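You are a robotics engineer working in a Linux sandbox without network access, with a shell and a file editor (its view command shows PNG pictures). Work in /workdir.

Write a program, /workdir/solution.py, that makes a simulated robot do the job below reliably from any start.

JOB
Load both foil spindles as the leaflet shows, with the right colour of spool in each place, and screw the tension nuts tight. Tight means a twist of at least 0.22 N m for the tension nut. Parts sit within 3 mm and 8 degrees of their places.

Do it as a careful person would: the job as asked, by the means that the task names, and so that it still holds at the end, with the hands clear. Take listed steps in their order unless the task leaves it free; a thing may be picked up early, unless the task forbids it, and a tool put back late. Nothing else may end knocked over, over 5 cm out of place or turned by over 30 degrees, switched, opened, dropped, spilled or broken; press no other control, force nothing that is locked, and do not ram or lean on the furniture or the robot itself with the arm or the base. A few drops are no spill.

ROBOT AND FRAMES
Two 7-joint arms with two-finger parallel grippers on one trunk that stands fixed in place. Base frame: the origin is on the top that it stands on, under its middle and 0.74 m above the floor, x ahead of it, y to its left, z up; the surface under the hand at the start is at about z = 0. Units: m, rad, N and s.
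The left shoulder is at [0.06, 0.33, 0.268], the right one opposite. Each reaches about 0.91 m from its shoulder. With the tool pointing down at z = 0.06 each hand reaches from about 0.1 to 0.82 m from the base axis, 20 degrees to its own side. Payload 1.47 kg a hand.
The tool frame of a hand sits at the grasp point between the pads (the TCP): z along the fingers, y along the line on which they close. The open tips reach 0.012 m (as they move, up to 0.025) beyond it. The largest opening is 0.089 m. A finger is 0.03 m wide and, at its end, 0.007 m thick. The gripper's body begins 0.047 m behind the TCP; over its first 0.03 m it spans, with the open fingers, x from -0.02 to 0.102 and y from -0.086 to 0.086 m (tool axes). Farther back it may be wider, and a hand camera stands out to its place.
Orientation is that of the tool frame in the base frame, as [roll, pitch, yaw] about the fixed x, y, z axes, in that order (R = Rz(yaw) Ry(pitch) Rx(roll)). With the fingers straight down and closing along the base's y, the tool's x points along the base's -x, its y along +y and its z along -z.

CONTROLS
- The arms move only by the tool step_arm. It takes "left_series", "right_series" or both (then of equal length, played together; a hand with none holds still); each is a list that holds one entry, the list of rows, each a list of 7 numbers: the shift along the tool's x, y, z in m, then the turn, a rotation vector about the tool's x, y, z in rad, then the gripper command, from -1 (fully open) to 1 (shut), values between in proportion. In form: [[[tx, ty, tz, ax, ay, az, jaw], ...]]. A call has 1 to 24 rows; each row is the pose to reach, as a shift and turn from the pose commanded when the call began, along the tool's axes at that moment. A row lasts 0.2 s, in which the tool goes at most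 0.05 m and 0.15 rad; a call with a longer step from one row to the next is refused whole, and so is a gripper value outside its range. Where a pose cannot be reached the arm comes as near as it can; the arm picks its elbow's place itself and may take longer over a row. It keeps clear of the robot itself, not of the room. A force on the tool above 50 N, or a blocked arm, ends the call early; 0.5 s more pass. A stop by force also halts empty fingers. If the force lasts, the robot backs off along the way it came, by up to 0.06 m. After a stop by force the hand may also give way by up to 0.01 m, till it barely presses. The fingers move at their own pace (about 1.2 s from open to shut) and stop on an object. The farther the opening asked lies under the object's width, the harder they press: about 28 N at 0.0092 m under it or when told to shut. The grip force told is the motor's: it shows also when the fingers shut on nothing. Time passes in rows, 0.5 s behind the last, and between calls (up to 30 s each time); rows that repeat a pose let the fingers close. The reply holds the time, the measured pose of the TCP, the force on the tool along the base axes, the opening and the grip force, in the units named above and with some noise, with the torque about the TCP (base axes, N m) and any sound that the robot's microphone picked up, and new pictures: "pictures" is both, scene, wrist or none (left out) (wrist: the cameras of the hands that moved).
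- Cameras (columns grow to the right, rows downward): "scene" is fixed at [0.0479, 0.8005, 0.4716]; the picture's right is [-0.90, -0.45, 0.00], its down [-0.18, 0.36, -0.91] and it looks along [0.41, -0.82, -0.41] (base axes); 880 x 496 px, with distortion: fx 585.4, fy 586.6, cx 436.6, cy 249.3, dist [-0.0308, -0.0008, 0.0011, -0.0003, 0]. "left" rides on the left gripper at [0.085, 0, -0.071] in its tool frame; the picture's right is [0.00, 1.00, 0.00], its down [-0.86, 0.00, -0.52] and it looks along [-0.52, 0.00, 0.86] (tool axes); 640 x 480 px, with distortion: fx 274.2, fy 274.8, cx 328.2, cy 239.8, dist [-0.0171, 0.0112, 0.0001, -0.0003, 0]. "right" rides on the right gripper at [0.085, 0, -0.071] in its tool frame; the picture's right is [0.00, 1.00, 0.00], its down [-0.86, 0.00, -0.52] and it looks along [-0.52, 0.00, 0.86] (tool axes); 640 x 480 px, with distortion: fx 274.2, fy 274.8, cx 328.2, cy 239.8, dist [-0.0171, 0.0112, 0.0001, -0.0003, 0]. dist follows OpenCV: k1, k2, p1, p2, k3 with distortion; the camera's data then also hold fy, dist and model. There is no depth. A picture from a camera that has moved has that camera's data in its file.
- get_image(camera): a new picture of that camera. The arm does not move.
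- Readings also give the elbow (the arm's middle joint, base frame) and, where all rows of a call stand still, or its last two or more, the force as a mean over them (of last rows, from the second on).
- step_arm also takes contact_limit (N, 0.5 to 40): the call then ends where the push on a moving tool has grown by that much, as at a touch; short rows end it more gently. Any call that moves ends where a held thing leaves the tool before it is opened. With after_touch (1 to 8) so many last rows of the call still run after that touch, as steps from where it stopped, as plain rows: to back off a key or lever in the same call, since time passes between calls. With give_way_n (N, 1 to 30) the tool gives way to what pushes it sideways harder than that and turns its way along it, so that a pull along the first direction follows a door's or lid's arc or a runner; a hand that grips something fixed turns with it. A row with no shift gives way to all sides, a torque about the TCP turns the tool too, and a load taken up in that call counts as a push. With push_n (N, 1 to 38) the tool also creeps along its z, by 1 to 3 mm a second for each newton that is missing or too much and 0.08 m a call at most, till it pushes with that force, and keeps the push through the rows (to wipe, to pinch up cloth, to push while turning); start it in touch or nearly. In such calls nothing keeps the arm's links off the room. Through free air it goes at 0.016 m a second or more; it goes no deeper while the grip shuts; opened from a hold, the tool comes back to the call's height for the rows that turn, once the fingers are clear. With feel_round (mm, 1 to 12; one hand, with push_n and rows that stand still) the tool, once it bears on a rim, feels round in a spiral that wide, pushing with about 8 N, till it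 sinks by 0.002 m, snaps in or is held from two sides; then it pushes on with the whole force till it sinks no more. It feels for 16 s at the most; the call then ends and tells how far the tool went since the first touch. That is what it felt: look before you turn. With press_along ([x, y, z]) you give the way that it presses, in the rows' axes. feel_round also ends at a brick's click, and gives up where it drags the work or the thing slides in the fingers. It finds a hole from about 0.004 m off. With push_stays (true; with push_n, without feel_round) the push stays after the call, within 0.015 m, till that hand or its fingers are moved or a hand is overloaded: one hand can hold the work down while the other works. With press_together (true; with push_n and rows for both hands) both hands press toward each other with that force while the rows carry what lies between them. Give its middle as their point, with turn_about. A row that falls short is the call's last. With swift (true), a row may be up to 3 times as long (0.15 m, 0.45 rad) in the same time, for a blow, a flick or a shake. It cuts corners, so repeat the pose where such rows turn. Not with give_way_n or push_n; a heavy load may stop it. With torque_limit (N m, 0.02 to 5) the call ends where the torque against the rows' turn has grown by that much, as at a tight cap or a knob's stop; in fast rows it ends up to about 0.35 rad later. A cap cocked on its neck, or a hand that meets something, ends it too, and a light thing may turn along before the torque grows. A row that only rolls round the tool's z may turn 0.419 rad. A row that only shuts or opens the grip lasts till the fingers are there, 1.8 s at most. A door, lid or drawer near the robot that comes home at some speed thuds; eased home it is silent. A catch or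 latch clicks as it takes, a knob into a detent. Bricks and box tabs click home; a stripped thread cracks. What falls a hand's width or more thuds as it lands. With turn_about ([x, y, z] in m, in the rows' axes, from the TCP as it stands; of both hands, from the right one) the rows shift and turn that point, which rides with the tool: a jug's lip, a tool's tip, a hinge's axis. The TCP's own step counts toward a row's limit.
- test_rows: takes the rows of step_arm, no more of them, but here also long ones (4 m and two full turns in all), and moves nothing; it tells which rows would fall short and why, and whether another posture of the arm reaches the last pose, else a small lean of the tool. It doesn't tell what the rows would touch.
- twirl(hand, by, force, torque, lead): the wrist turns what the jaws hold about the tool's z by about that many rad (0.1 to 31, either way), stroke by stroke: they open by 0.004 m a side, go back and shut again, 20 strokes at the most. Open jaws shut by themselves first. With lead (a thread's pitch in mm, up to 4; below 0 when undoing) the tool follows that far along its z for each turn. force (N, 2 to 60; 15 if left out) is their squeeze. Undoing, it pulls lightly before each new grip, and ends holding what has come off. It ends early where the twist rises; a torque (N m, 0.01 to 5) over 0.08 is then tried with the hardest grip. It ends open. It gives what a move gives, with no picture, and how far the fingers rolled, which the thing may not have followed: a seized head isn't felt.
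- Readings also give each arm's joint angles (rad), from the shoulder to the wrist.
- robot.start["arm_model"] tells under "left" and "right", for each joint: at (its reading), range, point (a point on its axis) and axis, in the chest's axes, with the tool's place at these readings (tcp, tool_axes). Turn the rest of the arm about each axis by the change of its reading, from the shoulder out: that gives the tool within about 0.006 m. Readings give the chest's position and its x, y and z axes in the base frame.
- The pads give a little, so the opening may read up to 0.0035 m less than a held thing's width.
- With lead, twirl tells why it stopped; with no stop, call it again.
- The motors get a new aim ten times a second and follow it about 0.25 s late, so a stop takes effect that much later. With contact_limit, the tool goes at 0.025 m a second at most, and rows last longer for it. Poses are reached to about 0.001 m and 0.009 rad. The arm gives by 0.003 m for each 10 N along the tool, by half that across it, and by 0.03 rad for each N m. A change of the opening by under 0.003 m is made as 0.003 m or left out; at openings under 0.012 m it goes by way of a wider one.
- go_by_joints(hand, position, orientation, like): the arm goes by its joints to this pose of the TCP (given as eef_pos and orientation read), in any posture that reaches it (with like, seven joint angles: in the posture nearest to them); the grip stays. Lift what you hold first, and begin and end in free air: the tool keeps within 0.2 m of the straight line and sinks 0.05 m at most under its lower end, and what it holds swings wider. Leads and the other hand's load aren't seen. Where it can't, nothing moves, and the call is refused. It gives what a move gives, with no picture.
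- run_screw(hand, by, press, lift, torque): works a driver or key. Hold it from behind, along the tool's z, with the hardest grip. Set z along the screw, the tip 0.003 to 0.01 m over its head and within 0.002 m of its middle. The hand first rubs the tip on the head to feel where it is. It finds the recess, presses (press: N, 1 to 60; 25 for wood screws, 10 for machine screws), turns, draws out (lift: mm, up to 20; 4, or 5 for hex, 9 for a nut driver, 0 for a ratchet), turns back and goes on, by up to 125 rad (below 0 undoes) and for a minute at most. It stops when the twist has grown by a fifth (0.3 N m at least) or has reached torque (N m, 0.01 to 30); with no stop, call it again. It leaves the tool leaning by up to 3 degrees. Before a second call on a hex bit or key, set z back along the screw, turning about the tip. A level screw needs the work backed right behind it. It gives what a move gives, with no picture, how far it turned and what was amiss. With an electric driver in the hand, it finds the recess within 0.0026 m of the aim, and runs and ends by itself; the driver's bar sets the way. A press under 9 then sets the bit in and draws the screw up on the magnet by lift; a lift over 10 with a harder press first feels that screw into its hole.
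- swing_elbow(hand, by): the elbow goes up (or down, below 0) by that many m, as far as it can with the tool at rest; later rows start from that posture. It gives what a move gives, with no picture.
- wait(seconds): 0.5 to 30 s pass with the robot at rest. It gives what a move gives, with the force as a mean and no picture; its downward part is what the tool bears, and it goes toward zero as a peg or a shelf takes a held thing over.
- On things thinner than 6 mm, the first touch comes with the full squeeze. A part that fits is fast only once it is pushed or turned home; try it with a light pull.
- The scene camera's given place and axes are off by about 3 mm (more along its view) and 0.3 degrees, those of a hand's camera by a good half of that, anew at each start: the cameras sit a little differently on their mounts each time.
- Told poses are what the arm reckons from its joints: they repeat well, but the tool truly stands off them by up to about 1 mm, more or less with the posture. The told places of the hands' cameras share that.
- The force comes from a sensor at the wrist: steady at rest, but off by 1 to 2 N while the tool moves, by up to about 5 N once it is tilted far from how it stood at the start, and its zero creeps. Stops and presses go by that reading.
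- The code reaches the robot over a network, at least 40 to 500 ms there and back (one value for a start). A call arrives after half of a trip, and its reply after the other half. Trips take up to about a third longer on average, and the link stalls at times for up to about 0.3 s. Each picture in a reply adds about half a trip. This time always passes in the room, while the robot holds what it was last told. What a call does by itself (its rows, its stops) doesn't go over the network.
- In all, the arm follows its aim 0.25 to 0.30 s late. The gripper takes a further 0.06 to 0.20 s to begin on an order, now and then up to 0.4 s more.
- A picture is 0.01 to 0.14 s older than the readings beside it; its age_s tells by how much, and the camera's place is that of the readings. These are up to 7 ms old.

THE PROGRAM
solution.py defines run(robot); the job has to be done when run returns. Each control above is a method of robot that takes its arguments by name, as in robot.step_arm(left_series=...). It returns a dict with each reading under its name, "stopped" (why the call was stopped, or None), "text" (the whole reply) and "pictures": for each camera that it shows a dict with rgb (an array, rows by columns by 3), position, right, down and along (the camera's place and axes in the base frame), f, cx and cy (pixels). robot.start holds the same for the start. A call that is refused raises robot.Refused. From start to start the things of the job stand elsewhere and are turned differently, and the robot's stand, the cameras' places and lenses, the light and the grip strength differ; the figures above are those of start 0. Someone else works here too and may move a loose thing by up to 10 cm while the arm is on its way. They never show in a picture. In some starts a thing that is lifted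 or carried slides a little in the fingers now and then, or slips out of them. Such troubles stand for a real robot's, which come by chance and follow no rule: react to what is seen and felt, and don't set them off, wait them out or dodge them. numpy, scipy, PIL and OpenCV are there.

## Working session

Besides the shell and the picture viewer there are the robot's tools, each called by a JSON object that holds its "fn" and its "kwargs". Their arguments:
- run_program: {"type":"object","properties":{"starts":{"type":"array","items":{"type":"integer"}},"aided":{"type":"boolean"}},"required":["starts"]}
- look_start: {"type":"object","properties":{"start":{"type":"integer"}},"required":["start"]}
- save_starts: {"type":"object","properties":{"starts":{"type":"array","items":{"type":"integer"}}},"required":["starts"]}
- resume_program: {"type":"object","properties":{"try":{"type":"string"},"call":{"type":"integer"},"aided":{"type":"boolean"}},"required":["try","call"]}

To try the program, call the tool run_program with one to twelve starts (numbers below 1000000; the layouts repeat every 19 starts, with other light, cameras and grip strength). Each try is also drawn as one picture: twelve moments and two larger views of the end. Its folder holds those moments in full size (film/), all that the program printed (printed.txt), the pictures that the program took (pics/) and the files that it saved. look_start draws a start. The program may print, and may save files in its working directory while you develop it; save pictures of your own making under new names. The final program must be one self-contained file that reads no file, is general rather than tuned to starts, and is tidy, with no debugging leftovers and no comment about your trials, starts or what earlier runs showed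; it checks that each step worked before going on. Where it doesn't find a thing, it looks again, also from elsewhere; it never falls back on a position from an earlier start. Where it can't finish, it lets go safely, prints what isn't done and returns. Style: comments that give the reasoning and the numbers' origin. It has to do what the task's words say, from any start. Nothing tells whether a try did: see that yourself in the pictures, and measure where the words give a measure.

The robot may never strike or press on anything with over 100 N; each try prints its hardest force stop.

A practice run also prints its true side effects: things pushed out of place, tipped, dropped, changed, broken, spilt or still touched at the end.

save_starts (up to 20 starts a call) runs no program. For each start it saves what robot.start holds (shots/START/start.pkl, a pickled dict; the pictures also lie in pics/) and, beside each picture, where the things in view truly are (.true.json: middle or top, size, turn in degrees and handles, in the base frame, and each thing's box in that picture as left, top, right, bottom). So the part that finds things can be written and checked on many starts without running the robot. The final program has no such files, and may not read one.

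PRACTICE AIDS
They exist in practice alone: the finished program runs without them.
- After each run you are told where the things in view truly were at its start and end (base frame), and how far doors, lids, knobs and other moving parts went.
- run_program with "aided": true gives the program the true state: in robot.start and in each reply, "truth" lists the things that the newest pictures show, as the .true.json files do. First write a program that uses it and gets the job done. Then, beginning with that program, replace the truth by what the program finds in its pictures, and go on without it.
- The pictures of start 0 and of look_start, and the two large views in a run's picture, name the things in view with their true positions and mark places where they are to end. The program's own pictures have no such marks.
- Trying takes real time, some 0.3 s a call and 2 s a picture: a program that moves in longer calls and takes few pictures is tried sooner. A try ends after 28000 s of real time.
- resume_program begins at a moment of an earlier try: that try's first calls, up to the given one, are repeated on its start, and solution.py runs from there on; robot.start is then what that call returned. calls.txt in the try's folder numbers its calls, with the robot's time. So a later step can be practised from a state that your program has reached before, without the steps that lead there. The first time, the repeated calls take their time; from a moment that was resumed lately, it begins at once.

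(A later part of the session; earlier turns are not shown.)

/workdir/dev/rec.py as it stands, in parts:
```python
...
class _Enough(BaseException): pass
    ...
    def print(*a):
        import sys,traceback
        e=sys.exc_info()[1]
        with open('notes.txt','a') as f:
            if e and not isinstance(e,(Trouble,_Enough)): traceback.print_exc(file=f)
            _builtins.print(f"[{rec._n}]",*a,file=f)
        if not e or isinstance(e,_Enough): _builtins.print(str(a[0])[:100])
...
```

{"fn": "run_program", "kwargs": {"starts": [716551,312369,18227,912347,271771,510129,349922,228609,486820,200636]}}

```text
start 716551: the program ran to its end; ended at 836 s after 332 calls; force stops 0; side effects: none; picture: runs/024_start716551/film.png
truly, at the start (base frame, m): 
truly, at the end (base frame, m): spindle stand middle [0.195, -0.092, 0.085], turned 58.0 degrees; brake disc middle [0.228, -0.039, 0.021], turned 116.0 degrees; wide foil spool middle [0.162, -0.144, 0.061], turned 172.0 degrees; double cone middle [0.228, -0.039, 0.071], turned 143.0 degrees; narrow foil spool middle [0.163, -0.144, 0.111], turned -29.0 degrees; end cone middle [0.227, -0.039, 0.125], turned -26.0 degrees; tension spring middle [0.228, -0.039, 0.146], turned -64.0 degrees; end cone middle [0.228, -0.04, 0.037], turned 21.0 degrees; narrow foil spool middle [0.228, -0.039, 0.051], turned 64.0 degrees; wide foil spool middle [0.228, -0.039, 0.101], turned 177.0 degrees; end cone middle [0.162, -0.144, 0.125], turned -5.0 degrees; tension spring middle [0.162, -0.144, 0.146], turned 30.0 degrees; tension nut middle [0.162, -0.144, 0.164], turned -56.0 degrees; tension nut middle [0.228, -0.039, 0.164], turned 112.0 degrees
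putting the brake disc on the right spindle: the brake disc is no longer between the fingers
putting the brake disc on the right spindle: the brake disc is not as it was seen before
Both spindles are loaded and tight.

start 312369: the program ran to its end; ended at 768 s after 373 calls; force stops 0; side effects: none; picture: runs/024_start312369/film.png
truly, at the start (base frame, m): spindle stand middle [0.469, 0.0, 0.085], turned -28.0 degrees; brake disc middle [0.288, 0.162, 0.005], turned 156.0 degrees; end cone middle [0.28, 0.275, 0.011], turned 76.0 degrees; wide foil spool middle [0.624, -0.177, 0.025], turned -15.0 degrees; double cone middle [0.377, 0.213, 0.017], turned 68.0 degrees; narrow foil spool middle [0.45, 0.354, 0.015], turned 25.0 degrees; end cone middle [0.214, 0.279, 0.011], turned -97.0 degrees; tension spring middle [0.14, 0.435, 0.01], turned 54.0 degrees; brake disc middle [0.52, -0.156, 0.005], turned 67.0 degrees; narrow foil spool middle [0.353, -0.177, 0.015], turned -68.0 degrees; double cone middle [0.191, 0.029, 0.017], turned -62.0 degrees; wide foil spool middle [0.487, 0.207, 0.025], turned -125.0 degrees; tension spring middle [0.458, -0.318, 0.01], turned -11.0 degrees; tension nut middle [0.364, 0.301, 0.008], turned -16.0 degrees; tension nut middle [0.349, -0.349, 0.008], turned -145.0 degrees; spindle leaflet middle [0.632, 0.385, 0.133], turned -90.0 degrees
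truly, at the end (base frame, m): spindle stand middle [0.469, 0.001, 0.085], turned -28.0 degrees; brake disc middle [0.415, 0.03, 0.021], turned 152.0 degrees; end cone middle [0.415, 0.03, 0.037], turned 91.0 degrees; wide foil spool middle [0.415, 0.03, 0.061], turned -14.0 degrees; double cone middle [0.415, 0.03, 0.091], turned 83.0 degrees; narrow foil spool middle [0.415, 0.03, 0.111], turned -50.0 degrees; end cone middle [0.415, 0.03, 0.125], turned 173.0 degrees; tension spring middle [0.415, 0.03, 0.146], turned 8.0 degrees; brake disc middle [0.525, -0.028, 0.021], turned 11.0 degrees; end cone middle [0.524, -0.029, 0.037], turned 66.0 degrees; narrow foil spool middle [0.524, -0.029, 0.051], turned -98.0 degrees; double cone middle [0.524, -0.029, 0.071], turned -166.0 degrees; wide foil spool middle [0.524, -0.029, 0.101], turned 174.0 degrees; end cone middle [0.524, -0.029, 0.125], turned 38.0 degrees; tension spring middle [0.524, -0.029, 0.146], turned 34.0 degrees; tension nut middle [0.415, 0.03, 0.164], turned -89.0 degrees
putting the brake disc on the right spindle: the brake disc is not to be seen in its place
putting the double cone on the right spindle: the double cone is not in the fingers
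Both spindles are loaded and tight.

start 18227: the program ran to its end; ended at 805 s after 375 calls; force stops 0; side effects: none; picture: runs/024_start18227/film.png
truly, at the start (base frame, m): spindle stand middle [0.518, -0.146, 0.085], turned 92.0 degrees; brake disc middle [0.325, -0.075, 0.005], turned -123.0 degrees; end cone middle [0.263, 0.057, 0.011], turned -61.0 degrees; wide foil spool middle [0.351, -0.26, 0.025], turned -73.0 degrees; double cone middle [0.31, 0.274, 0.017], turned 25.0 degrees; narrow foil spool middle [0.407, 0.161, 0.015], turned -72.0 degrees; end cone middle [0.223, 0.134, 0.011], turned -95.0 degrees; tension spring middle [0.422, -0.056, 0.01], turned 107.0 degrees; brake disc middle [0.26, -0.39, 0.005], turned -18.0 degrees; end cone middle [0.391, -0.546, 0.011], turned -59.0 degrees; narrow foil spool middle [0.415, -0.431, 0.015], turned 77.0 degrees; double cone middle [0.51, -0.336, 0.017], turned 73.0 degrees; wide foil spool middle [0.394, 0.057, 0.025], turned 44.0 degrees; end cone middle [0.264, -0.455, 0.011], turned -89.0 degrees; tension spring middle [0.249, -0.139, 0.01], turned 0.0 degrees; tension nut middle [0.338, 0.194, 0.008], turned -93.0 degrees
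truly, at the end (base frame, m): spindle stand middle [0.517, -0.146, 0.085], turned 92.0 degrees; brake disc middle [0.515, -0.084, 0.021], turned -50.0 degrees; end cone middle [0.519, -0.208, 0.037], turned -126.0 degrees; wide foil spool middle [0.519, -0.208, 0.061], turned -103.0 degrees; double cone middle [0.52, -0.209, 0.091], turned 0.0 degrees; narrow foil spool middle [0.52, -0.209, 0.111], turned 3.0 degrees; end cone middle [0.515, -0.085, 0.125], turned -51.0 degrees; tension spring middle [0.515, -0.085, 0.146], turned 137.0 degrees; brake disc middle [0.52, -0.208, 0.021], turned -12.0 degrees; end cone middle [0.515, -0.084, 0.037], turned -13.0 degrees; narrow foil spool middle [0.515, -0.084, 0.051], turned 47.0 degrees; double cone middle [0.515, -0.085, 0.071], turned 12.0 degrees; wide foil spool middle [0.515, -0.085, 0.101], turned 59.0 degrees; end cone middle [0.519, -0.209, 0.125], turned 1.0 degrees; tension spring middle [0.52, -0.209, 0.146], turned 75.0 degrees; tension nut middle [0.519, -0.208, 0.164], turned 162.0 degrees
putting the end cone on the left spindle: the end cone is no longer between the fingers
putting the end cone on the left spindle: the end cone is not in the fingers
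putting the end cone on the left spindle: the end cone is not as it was seen before
putting the tension nut on the left spindle: the tension nut is not to be seen in its place
Both spindles are loaded and tight.

start 912347: the program ran to its end; ended at 821 s after 360 calls; force stops 0; side effects: none; picture: runs/024_start912347/film.png
truly, at the start (base frame, m): spindle stand middle [0.44, 0.099, 0.085], turned 166.0 degrees; brake disc middle [0.243, 0.242, 0.005], turned 143.0 degrees; end cone middle [0.227, 0.13, 0.011], turned -117.0 degrees; wide foil spool middle [0.459, -0.095, 0.025], turned 178.0 degrees; double cone middle [0.182, 0.381, 0.017], turned 78.0 degrees; narrow foil spool middle [0.36, 0.327, 0.015], turned -107.0 degrees; end cone middle [0.234, 0.463, 0.011], turned -119.0 degrees; tension spring middle [0.392, 0.451, 0.01], turned 169.0 degrees; end cone middle [0.211, 0.056, 0.011], turned -176.0 degrees; narrow foil spool middle [0.565, -0.119, 0.015], turned 89.0 degrees; wide foil spool middle [0.349, 0.238, 0.025], turned 146.0 degrees; tension spring middle [0.412, -0.038, 0.01], turned -8.0 degrees; tension nut middle [0.304, 0.462, 0.008], turned -156.0 degrees; tension nut middle [0.335, -0.099, 0.008], turned 135.0 degrees; spindle leaflet middle [0.538, 0.46, 0.133], turned -91.0 degrees; white coupling middle [0.307, 0.765, 0.009], turned -90.0 degrees
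truly, at the end (base frame, m): spindle stand middle [0.439, 0.1, 0.085], turned 167.0 degrees; brake disc middle [0.499, 0.086, 0.021], turned 111.0 degrees; end cone middle [0.499, 0.086, 0.037], turned -133.0 degrees; wide foil spool middle [0.5, 0.085, 0.061], turned -137.0 degrees; double cone middle [0.379, 0.114, 0.071], turned 93.0 degrees; narrow foil spool middle [0.499, 0.085, 0.111], turned -137.0 degrees; end cone middle [0.379, 0.114, 0.125], turned 52.0 degrees; tension spring middle [0.379, 0.113, 0.146], turned 120.0 degrees; brake disc middle [0.379, 0.113, 0.021], turned -133.0 degrees; end cone middle [0.378, 0.114, 0.037], turned -148.0 degrees; narrow foil spool middle [0.378, 0.114, 0.051], turned 134.0 degrees; double cone middle [0.499, 0.085, 0.091], turned 7.0 degrees; wide foil spool middle [0.379, 0.114, 0.101], turned 131.0 degrees; end cone middle [0.499, 0.085, 0.125], turned -26.0 degrees; tension spring middle [0.499, 0.086, 0.146], turned 52.0 degrees; tension nut middle [0.378, 0.114, 0.164], turned 62.0 degrees
putting the end cone on the right spindle: the end cone is not in the fingers
putting the tension spring on the left spindle: the tension spring is no longer between the fingers
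putting the tension spring on the right spindle: the tension spring is not as it was seen before
putting the tension nut on the left spindle: the tension nut is not in the fingers
Both spindles are loaded and tight.

start 271771: the program ran to its end; ended at 660 s after 339 calls; force stops 0; side effects: none; picture: runs/024_start271771/film.png
truly, at the start (base frame, m): 
truly, at the end (base frame, m): spindle stand middle [0.456, 0.03, 0.085], turned 177.0 degrees; brake disc middle [0.394, 0.033, 0.021], turned 71.0 degrees; end cone middle [0.394, 0.033, 0.037], turned -119.0 degrees; wide foil spool middle [0.518, 0.027, 0.061], turned -106.0 degrees; double cone middle [0.394, 0.033, 0.071], turned 135.0 degrees; narrow foil spool middle [0.518, 0.027, 0.111], turned -51.0 degrees; end cone middle [0.394, 0.033, 0.125], turned -91.0 degrees; tension spring middle [0.519, 0.027, 0.146], turned 89.0 degrees; brake disc middle [0.518, 0.027, 0.021], turned -3.0 degrees; end cone middle [0.518, 0.027, 0.037], turned 108.0 degrees; narrow foil spool middle [0.394, 0.033, 0.051], turned -164.0 degrees; double cone middle [0.518, 0.027, 0.091], turned 90.0 degrees; wide foil spool middle [0.394, 0.033, 0.101], turned -17.0 degrees; end cone middle [0.518, 0.027, 0.125], turned -79.0 degrees; tension spring middle [0.394, 0.033, 0.146], turned 74.0 degrees; tension nut middle [0.518, 0.027, 0.164], turned -58.0 degrees
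Both spindles are loaded and tight.

start 510129: the program ran to its end; ended at 770 s after 354 calls; force stops 0; side effects: none; picture: runs/024_start510129/film.png
truly, at the start (base frame, m): spindle stand middle [0.198, -0.172, 0.085], turned 0.0 degrees; brake disc middle [0.243, -0.022, 0.005], turned 104.0 degrees; end cone middle [0.214, 0.072, 0.011], turned 96.0 degrees; wide foil spool middle [0.391, -0.217, 0.025], turned -136.0 degrees; double cone middle [0.169, 0.252, 0.017], turned -166.0 degrees; narrow foil spool middle [0.374, 0.285, 0.015], turned 2.0 degrees; end cone middle [0.292, 0.275, 0.011], turned -81.0 degrees; tension spring middle [0.419, -0.002, 0.01], turned -164.0 degrees; brake disc middle [0.345, -0.042, 0.005], turned -7.0 degrees; end cone middle [0.487, -0.343, 0.011], turned -114.0 degrees; narrow foil spool middle [0.378, -0.317, 0.015], turned -60.0 degrees; double cone middle [0.339, -0.454, 0.017], turned 68.0 degrees; wide foil spool middle [0.3, 0.078, 0.025], turned -64.0 degrees; end cone middle [0.255, -0.376, 0.011], turned -67.0 degrees; tension spring middle [0.358, -0.392, 0.01], turned -109.0 degrees; tension nut middle [0.38, 0.185, 0.008], turned -13.0 degrees
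truly, at the end (base frame, m): spindle stand middle [0.198, -0.172, 0.085], turned 0.0 degrees; end cone middle [0.26, -0.173, 0.037], turned -145.0 degrees; wide foil spool middle [0.136, -0.171, 0.061], turned 179.0 degrees; narrow foil spool middle [0.136, -0.172, 0.111], turned -43.0 degrees; end cone middle [0.26, -0.173, 0.125], turned 174.0 degrees; tension spring middle [0.26, -0.172, 0.146], turned 165.0 degrees; brake disc middle [0.26, -0.172, 0.021], turned 18.0 degrees; narrow foil spool middle [0.26, -0.173, 0.051], turned -15.0 degrees; double cone middle [0.26, -0.172, 0.071], turned 83.0 degrees; wide foil spool middle [0.26, -0.173, 0.101], turned -169.0 degrees; end cone middle [0.136, -0.171, 0.125], turned -23.0 degrees; tension spring middle [0.136, -0.171, 0.146], turned -93.0 degrees; tension nut middle [0.136, -0.171, 0.164], turned -117.0 degrees; tension nut middle [0.26, -0.172, 0.164], turned 107.0 degrees
Both spindles are loaded and tight.

start 349922: the program ran to its end; ended at 789 s after 363 calls; force stops 0; side effects: none; picture: runs/024_start349922/film.png
truly, at the start (base frame, m): 
truly, at the end (base frame, m): spindle stand middle [0.437, 0.074, 0.085], turned -91.0 degrees; brake disc middle [0.435, 0.012, 0.021], turned 150.0 degrees; end cone middle [0.435, 0.013, 0.037], turned -36.0 degrees; wide foil spool middle [0.438, 0.136, 0.061], turned 152.0 degrees; double cone middle [0.436, 0.012, 0.071], turned 170.0 degrees; narrow foil spool middle [0.438, 0.136, 0.111], turned -78.0 degrees; end cone middle [0.435, 0.012, 0.125], turned 167.0 degrees; tension spring middle [0.438, 0.136, 0.146], turned 130.0 degrees; brake disc middle [0.438, 0.136, 0.021], turned -32.0 degrees; end cone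 middle [0.438, 0.136, 0.037], turned 56.0 degrees; narrow foil spool middle [0.435, 0.012, 0.051], turned -68.0 degrees; double cone middle [0.438, 0.136, 0.091], turned -51.0 degrees; wide foil spool middle [0.436, 0.011, 0.101], turned 104.0 degrees; end cone middle [0.438, 0.136, 0.125], turned -32.0 degrees; tension spring middle [0.435, 0.012, 0.146], turned 129.0 degrees; tension nut middle [0.435, 0.012, 0.164], turned -45.0 degrees
putting the brake disc on the right spindle: the brake disc is no longer between the fingers
putting the tension nut on the right spindle: the tension nut is not in the fingers
Both spindles are loaded and tight.

start 228609: the program ran to its end; ended at 906 s after 379 calls; force stops 0; side effects: none; picture: runs/024_start228609/film.png
truly, at the start (base frame, m): spindle stand middle [0.219, 0.065, 0.085], turned -158.0 degrees; end cone middle [-0.02, 0.211, 0.011], turned 89.0 degrees; wide foil spool middle [0.263, -0.204, 0.025], turned 15.0 degrees; double cone middle [0.319, 0.402, 0.017], turned 122.0 degrees; narrow foil spool middle [0.231, 0.343, 0.015], turned 119.0 degrees; end cone middle [0.209, 0.266, 0.011], turned -97.0 degrees; tension spring middle [0.316, 0.331, 0.01], turned 169.0 degrees; brake disc middle [0.424, -0.017, 0.005], turned 24.0 degrees; end cone middle [0.172, -0.123, 0.011], turned -82.0 degrees; narrow foil spool middle [0.361, -0.25, 0.015], turned -59.0 degrees; double cone middle [0.022, -0.12, 0.017], turned -118.0 degrees; wide foil spool middle [0.28, 0.218, 0.025], turned -172.0 degrees; end cone middle [0.039, -0.233, 0.011], turned -84.0 degrees; tension spring middle [0.253, -0.106, 0.01], turned 0.0 degrees; tension nut middle [0.199, 0.2, 0.008], turned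 179.0 degrees; spindle leaflet middle [0.473, 0.325, 0.133], turned -93.0 degrees
truly, at the end (base frame, m): spindle stand middle [0.219, 0.065, 0.085], turned -158.0 degrees; brake disc middle [0.162, 0.042, 0.021], turned -44.0 degrees; end cone middle [0.162, 0.042, 0.037], turned -167.0 degrees; wide foil spool middle [0.276, 0.088, 0.061], turned 0.0 degrees; double cone middle [0.277, 0.088, 0.091], turned 122.0 degrees; narrow foil spool middle [0.277, 0.087, 0.111], turned 119.0 degrees; end cone middle [0.277, 0.088, 0.125], turned -81.0 degrees; tension spring middle [0.277, 0.088, 0.146], turned 124.0 degrees; brake disc middle [0.276, 0.088, 0.021], turned 83.0 degrees; end cone middle [0.276, 0.088, 0.037], turned -50.0 degrees; narrow foil spool middle [0.161, 0.042, 0.051], turned -165.0 degrees; double cone middle [0.162, 0.042, 0.071], turned -29.0 degrees; wide foil spool middle [0.162, 0.042, 0.101], turned 128.0 degrees; end cone middle [0.162, 0.042, 0.125], turned -172.0 degrees; tension spring middle [0.161, 0.042, 0.146], turned -15.0 degrees; tension nut middle [0.276, 0.088, 0.164], turned 153.0 degrees
Both spindles are loaded and tight.

start 486820: the program ran to its end; ended at 723 s after 334 calls; force stops 0; side effects: none; picture: runs/024_start486820/film.png
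truly, at the start (base frame, m): spindle stand middle [0.444, -0.035, 0.085], turned -86.0 degrees; brake disc middle [0.36, 0.343, 0.005], turned -30.0 degrees; end cone middle [0.159, 0.043, 0.011], turned -55.0 degrees; wide foil spool middle [0.553, -0.209, 0.025], turned 108.0 degrees; double cone middle [0.291, 0.084, 0.017], turned -24.0 degrees; narrow foil spool middle [0.311, 0.211, 0.015], turned -163.0 degrees; end cone middle [0.217, 0.179, 0.011], turned -72.0 degrees; tension spring middle [0.415, 0.173, 0.01], turned 36.0 degrees; brake disc middle [0.325, 0.015, 0.005], turned -164.0 degrees; end cone middle [0.358, -0.284, 0.011], turned -9.0 degrees; narrow foil spool middle [0.429, -0.238, 0.015], turned -19.0 degrees; double cone middle [0.497, -0.325, 0.017], turned -152.0 degrees; wide foil spool middle [0.576, 0.052, 0.025], turned 17.0 degrees; end cone middle [0.241, -0.261, 0.011], turned -93.0 degrees; tension spring middle [0.203, -0.338, 0.01], turned -94.0 degrees; tension nut middle [0.257, 0.368, 0.008], turned 121.0 degrees
truly, at the end (base frame, m): spindle stand middle [0.444, -0.035, 0.085], turned -86.0 degrees; brake disc middle [0.448, -0.097, 0.021], turned -30.0 degrees; end cone middle [0.449, -0.097, 0.037], turned -101.0 degrees; wide foil spool middle [0.439, 0.027, 0.061], turned 153.0 degrees; double cone middle [0.448, -0.096, 0.071], turned -18.0 degrees; narrow foil spool middle [0.44, 0.026, 0.111], turned -148.0 degrees; end cone middle [0.448, -0.097, 0.125], turned -87.0 degrees; tension spring middle [0.449, -0.097, 0.146], turned 36.0 degrees; brake disc middle [0.44, 0.027, 0.021], turned -119.0 degrees; end cone middle [0.439, 0.027, 0.037], turned 34.0 degrees; narrow foil spool middle [0.449, -0.096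, 0.051], turned -3.0 degrees; double cone middle [0.44, 0.027, 0.091], turned -152.0 degrees; wide foil spool middle [0.448, -0.097, 0.101], turned 34.0 degrees; end cone middle [0.44, 0.026, 0.125], turned -108.0 degrees; tension spring middle [0.439, 0.027, 0.146], turned -124.0 degrees; tension nut middle [0.448, -0.097, 0.164], turned -56.0 degrees
Both spindles are loaded and tight.

start 200636: the program ran to its end; ended at 735 s after 340 calls; force stops 0; side effects: none; picture: runs/024_start200636/film.png
truly, at the start (base frame, m): 
truly, at the end (base frame, m): spindle stand middle [0.329, -0.175, 0.085], turned 164.0 degrees; brake disc middle [0.389, -0.192, 0.021], turned -177.0 degrees; end cone middle [0.388, -0.192, 0.037], turned -156.0 degrees; wide foil spool middle [0.388, -0.192, 0.061], turned -124.0 degrees; double cone middle [0.269, -0.158, 0.071], turned 136.0 degrees; narrow foil spool middle [0.388, -0.193, 0.111], turned -62.0 degrees; end cone middle [0.269, -0.158, 0.125], turned -110.0 degrees; tension spring middle [0.269, -0.158, 0.146], turned 87.0 degrees; brake disc middle [0.269, -0.157, 0.021], turned 75.0 degrees; end cone middle [0.269, -0.158, 0.037], turned -171.0 degrees; narrow foil spool middle [0.269, -0.158, 0.051], turned 72.0 degrees; double cone middle [0.388, -0.193, 0.091], turned -105.0 degrees; wide foil spool middle [0.27, -0.159, 0.101], turned 142.0 degrees; end cone middle [0.388, -0.192, 0.125], turned -44.0 degrees; tension spring middle [0.388, -0.192, 0.146], turned -173.0 degrees; tension nut middle [0.269, -0.158, 0.164], turned -111.0 degrees
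putting the brake disc on the left spindle: the brake disc is not in the fingers
Both spindles are loaded and tight.
```

```bash
cd /workdir && ls runs/024_start716551 runs/024_start716551/film && python3 -c "
from PIL import Image
print(Image.open('runs/024_start716551/film.png').size)
import glob
for f in sorted(glob.glob('runs/024_start716551/film/*')): print(f, Image.open(f).size)
"
```

```text
runs/024_start716551:
calls.txt
film
film.png
pics
printed.txt
solution.py

runs/024_start716551/film:
00_0s.png
01_39s.png
02_66s.png
03_105s.png
04_135s.png
05_201s.png
06_254s.png
07_351s.png
08_439s.png
09_604s.png
10_713s.png
11_836s.png
(1280, 1000)
runs/024_start716551/film/00_0s.png (640, 400)
runs/024_start716551/film/01_39s.png (640, 400)
runs/024_start716551/film/02_66s.png (640, 400)
runs/024_start716551/film/03_105s.png (640, 400)
runs/024_start716551/film/04_135s.png (640, 400)
runs/024_start716551/film/05_201s.png (640, 400)
runs/024_start716551/film/06_254s.png (640, 400)
runs/024_start716551/film/07_351s.png (640, 400)
runs/024_start716551/film/08_439s.png (640, 400)
runs/024_start716551/film/09_604s.png (640, 400)
runs/024_start716551/film/10_713s.png (640, 400)
runs/024_start716551/film/11_836s.png (640, 400)
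```

View /workdir/runs/024_start312369/film.png

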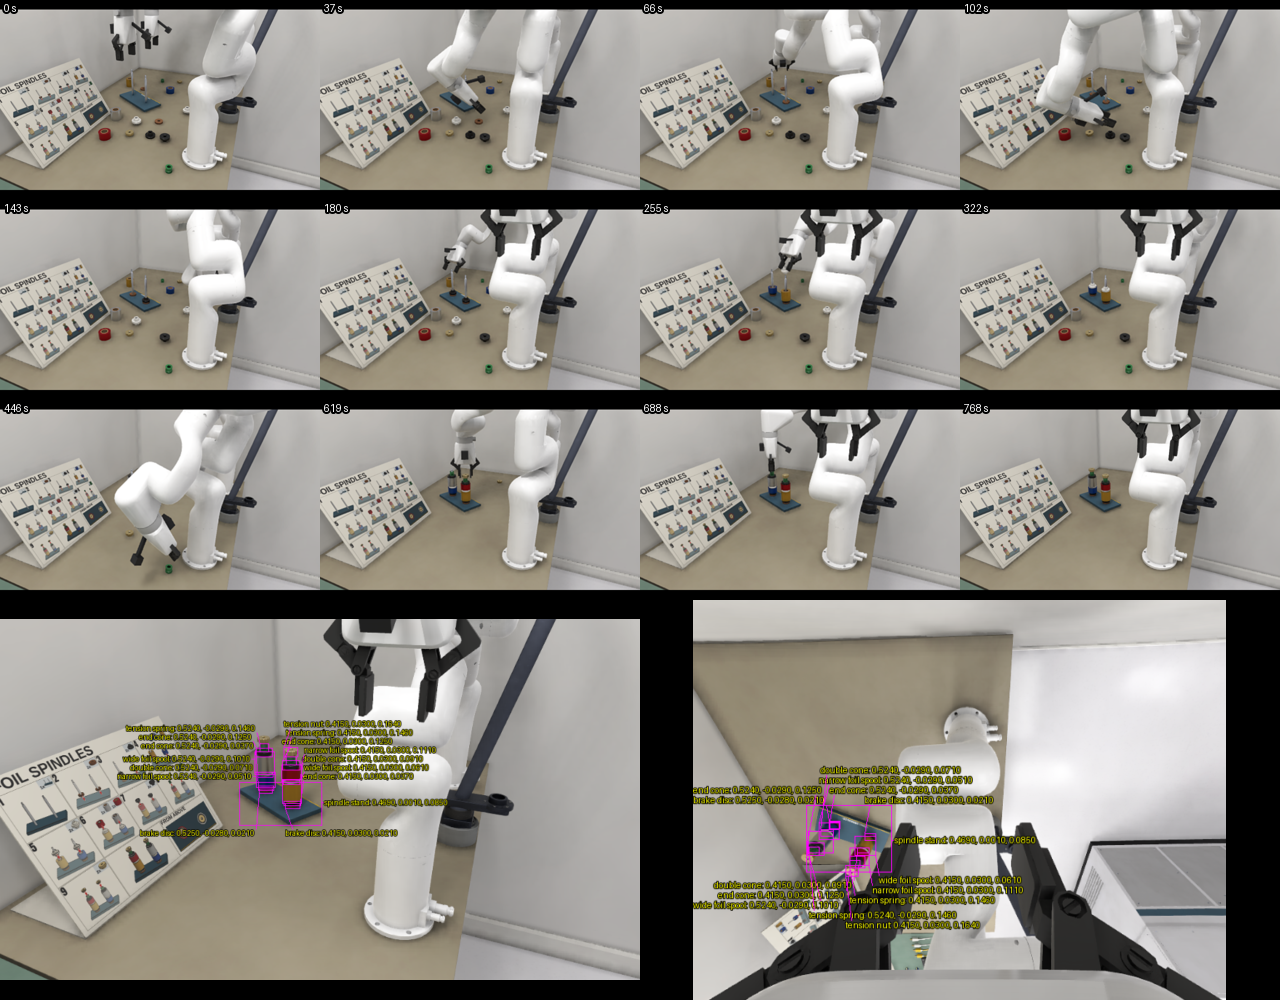

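```bash
cd /workdir && ls runs/024_start716551/pics | tail -8 && cat runs/024_start716551/pics/$(ls runs/024_start716551/pics | grep json | tail -1) | head -c 900; echo; tail -12 runs/024_start716551/calls.txt | cut -c1-260
python3 - <<'E'
from PIL import Image, ImageDraw
import glob
ds=sorted(glob.glob('runs/024_start*'))
W=Image.new('RGB',(640*3,400*4))
for i,d in enumerate(ds):
    im=Image.open(sorted(glob.glob(d+'/film/*'))[-1]).convert('RGB')
    ImageDraw.Draw(im).text((5,5),d,fill=(255,255,0))
    W.paste(im,(640*(i%3),400*(i//3)))
W.save('/tmp/ends.png')
E
```

```text
340_right.json
340_right.png
345_right.json
345_right.png
349_right.json
349_right.png
353_right.json
353_right.png
{"position": [0.1457, -0.0164, 0.2862], "right": [0.2625, 0.965, 0.0], "down": [0.8241, -0.2242, 0.5201], "along": [0.5019, -0.1365, -0.8541], "f": 274.2, "cx": 328.2, "cy": 239.8, "fy": 274.8, "dist": [-0.0171, 0.0112, 0.0001, -0.0003, 0], "model": "radial", "age_s": 0.028}
321 809.7 s step_arm
322 812.1 s step_arm
323 813.5 s step_arm
324 817.0 s step_arm
325 818.5 s step_arm
326 821.0 s step_arm
327 822.5 s step_arm
328 828.6 s step_arm
329 830.2 s step_arm
330 831.6 s step_arm
331 832.7 s step_arm
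332 835.6 s go_by_joints
```

View /tmp/ends.png

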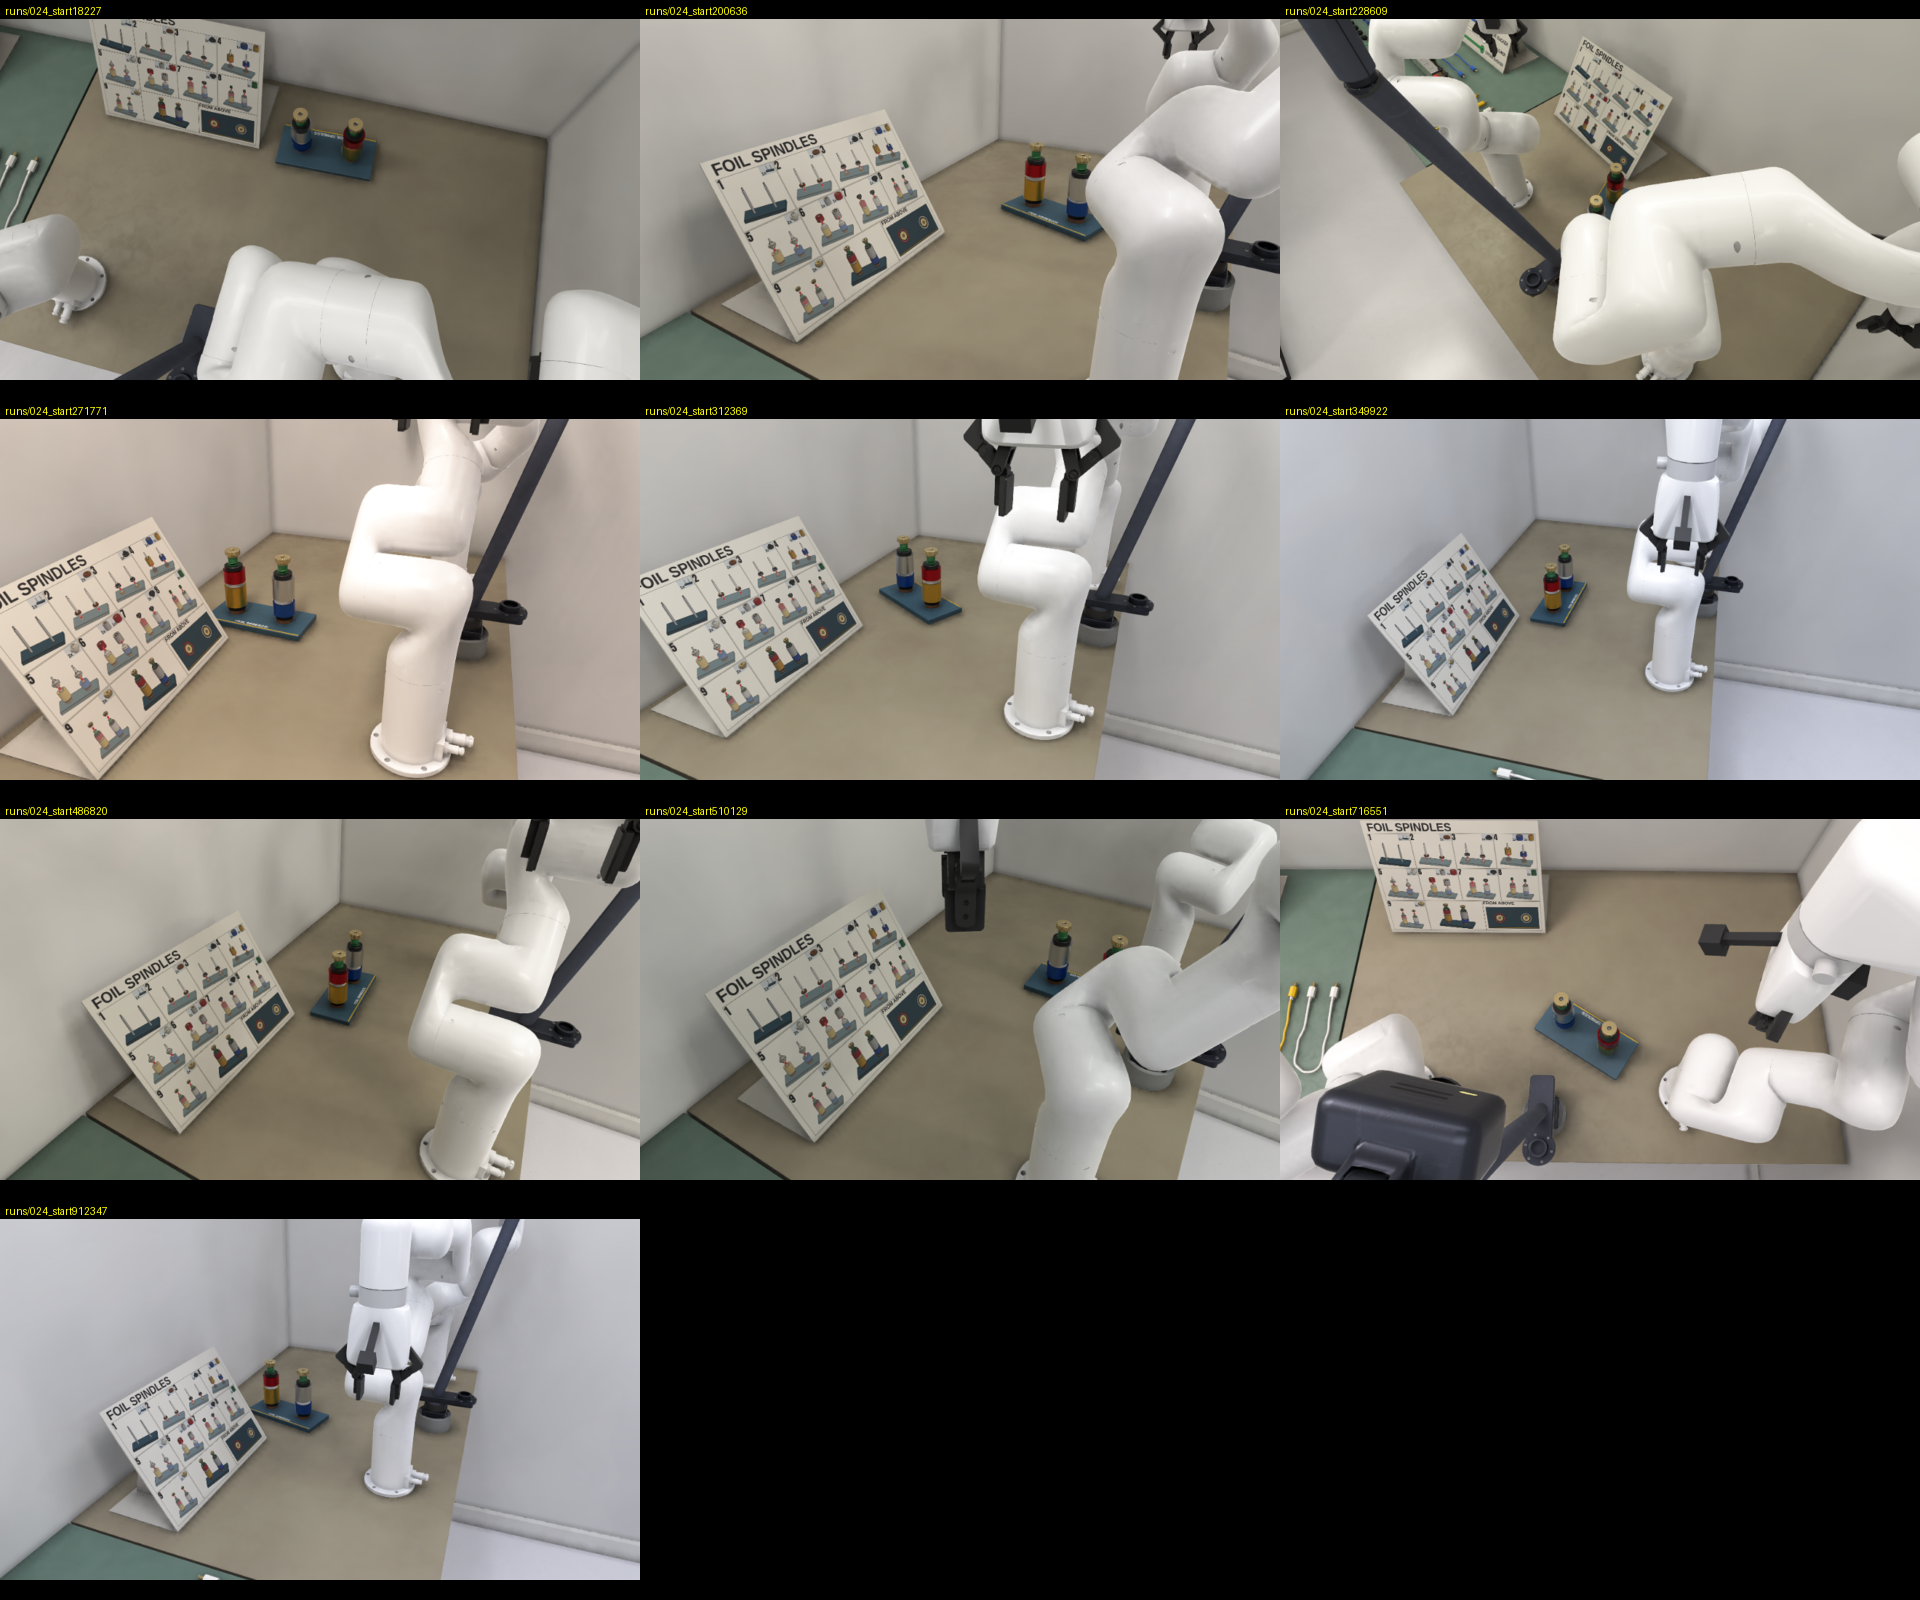

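```bash
cd /workdir && python3 - <<'E'
from PIL import Image, ImageDraw
import glob
W=Image.new('RGB',(640*3,480*2))
for r,s in enumerate((228609,510129)):
    fs=sorted(glob.glob(f'runs/024_start{s}/pics/*.png'))
    for c,f in enumerate([fs[-8],fs[-3],fs[-2]]):
        im=Image.open(f).convert('RGB'); ImageDraw.Draw(im).text((5,5),f,fill=(255,0,0)); W.paste(im,(640*c,480*r))
W.save('/tmp/hid.png')
E
```

```text
(no output)
```

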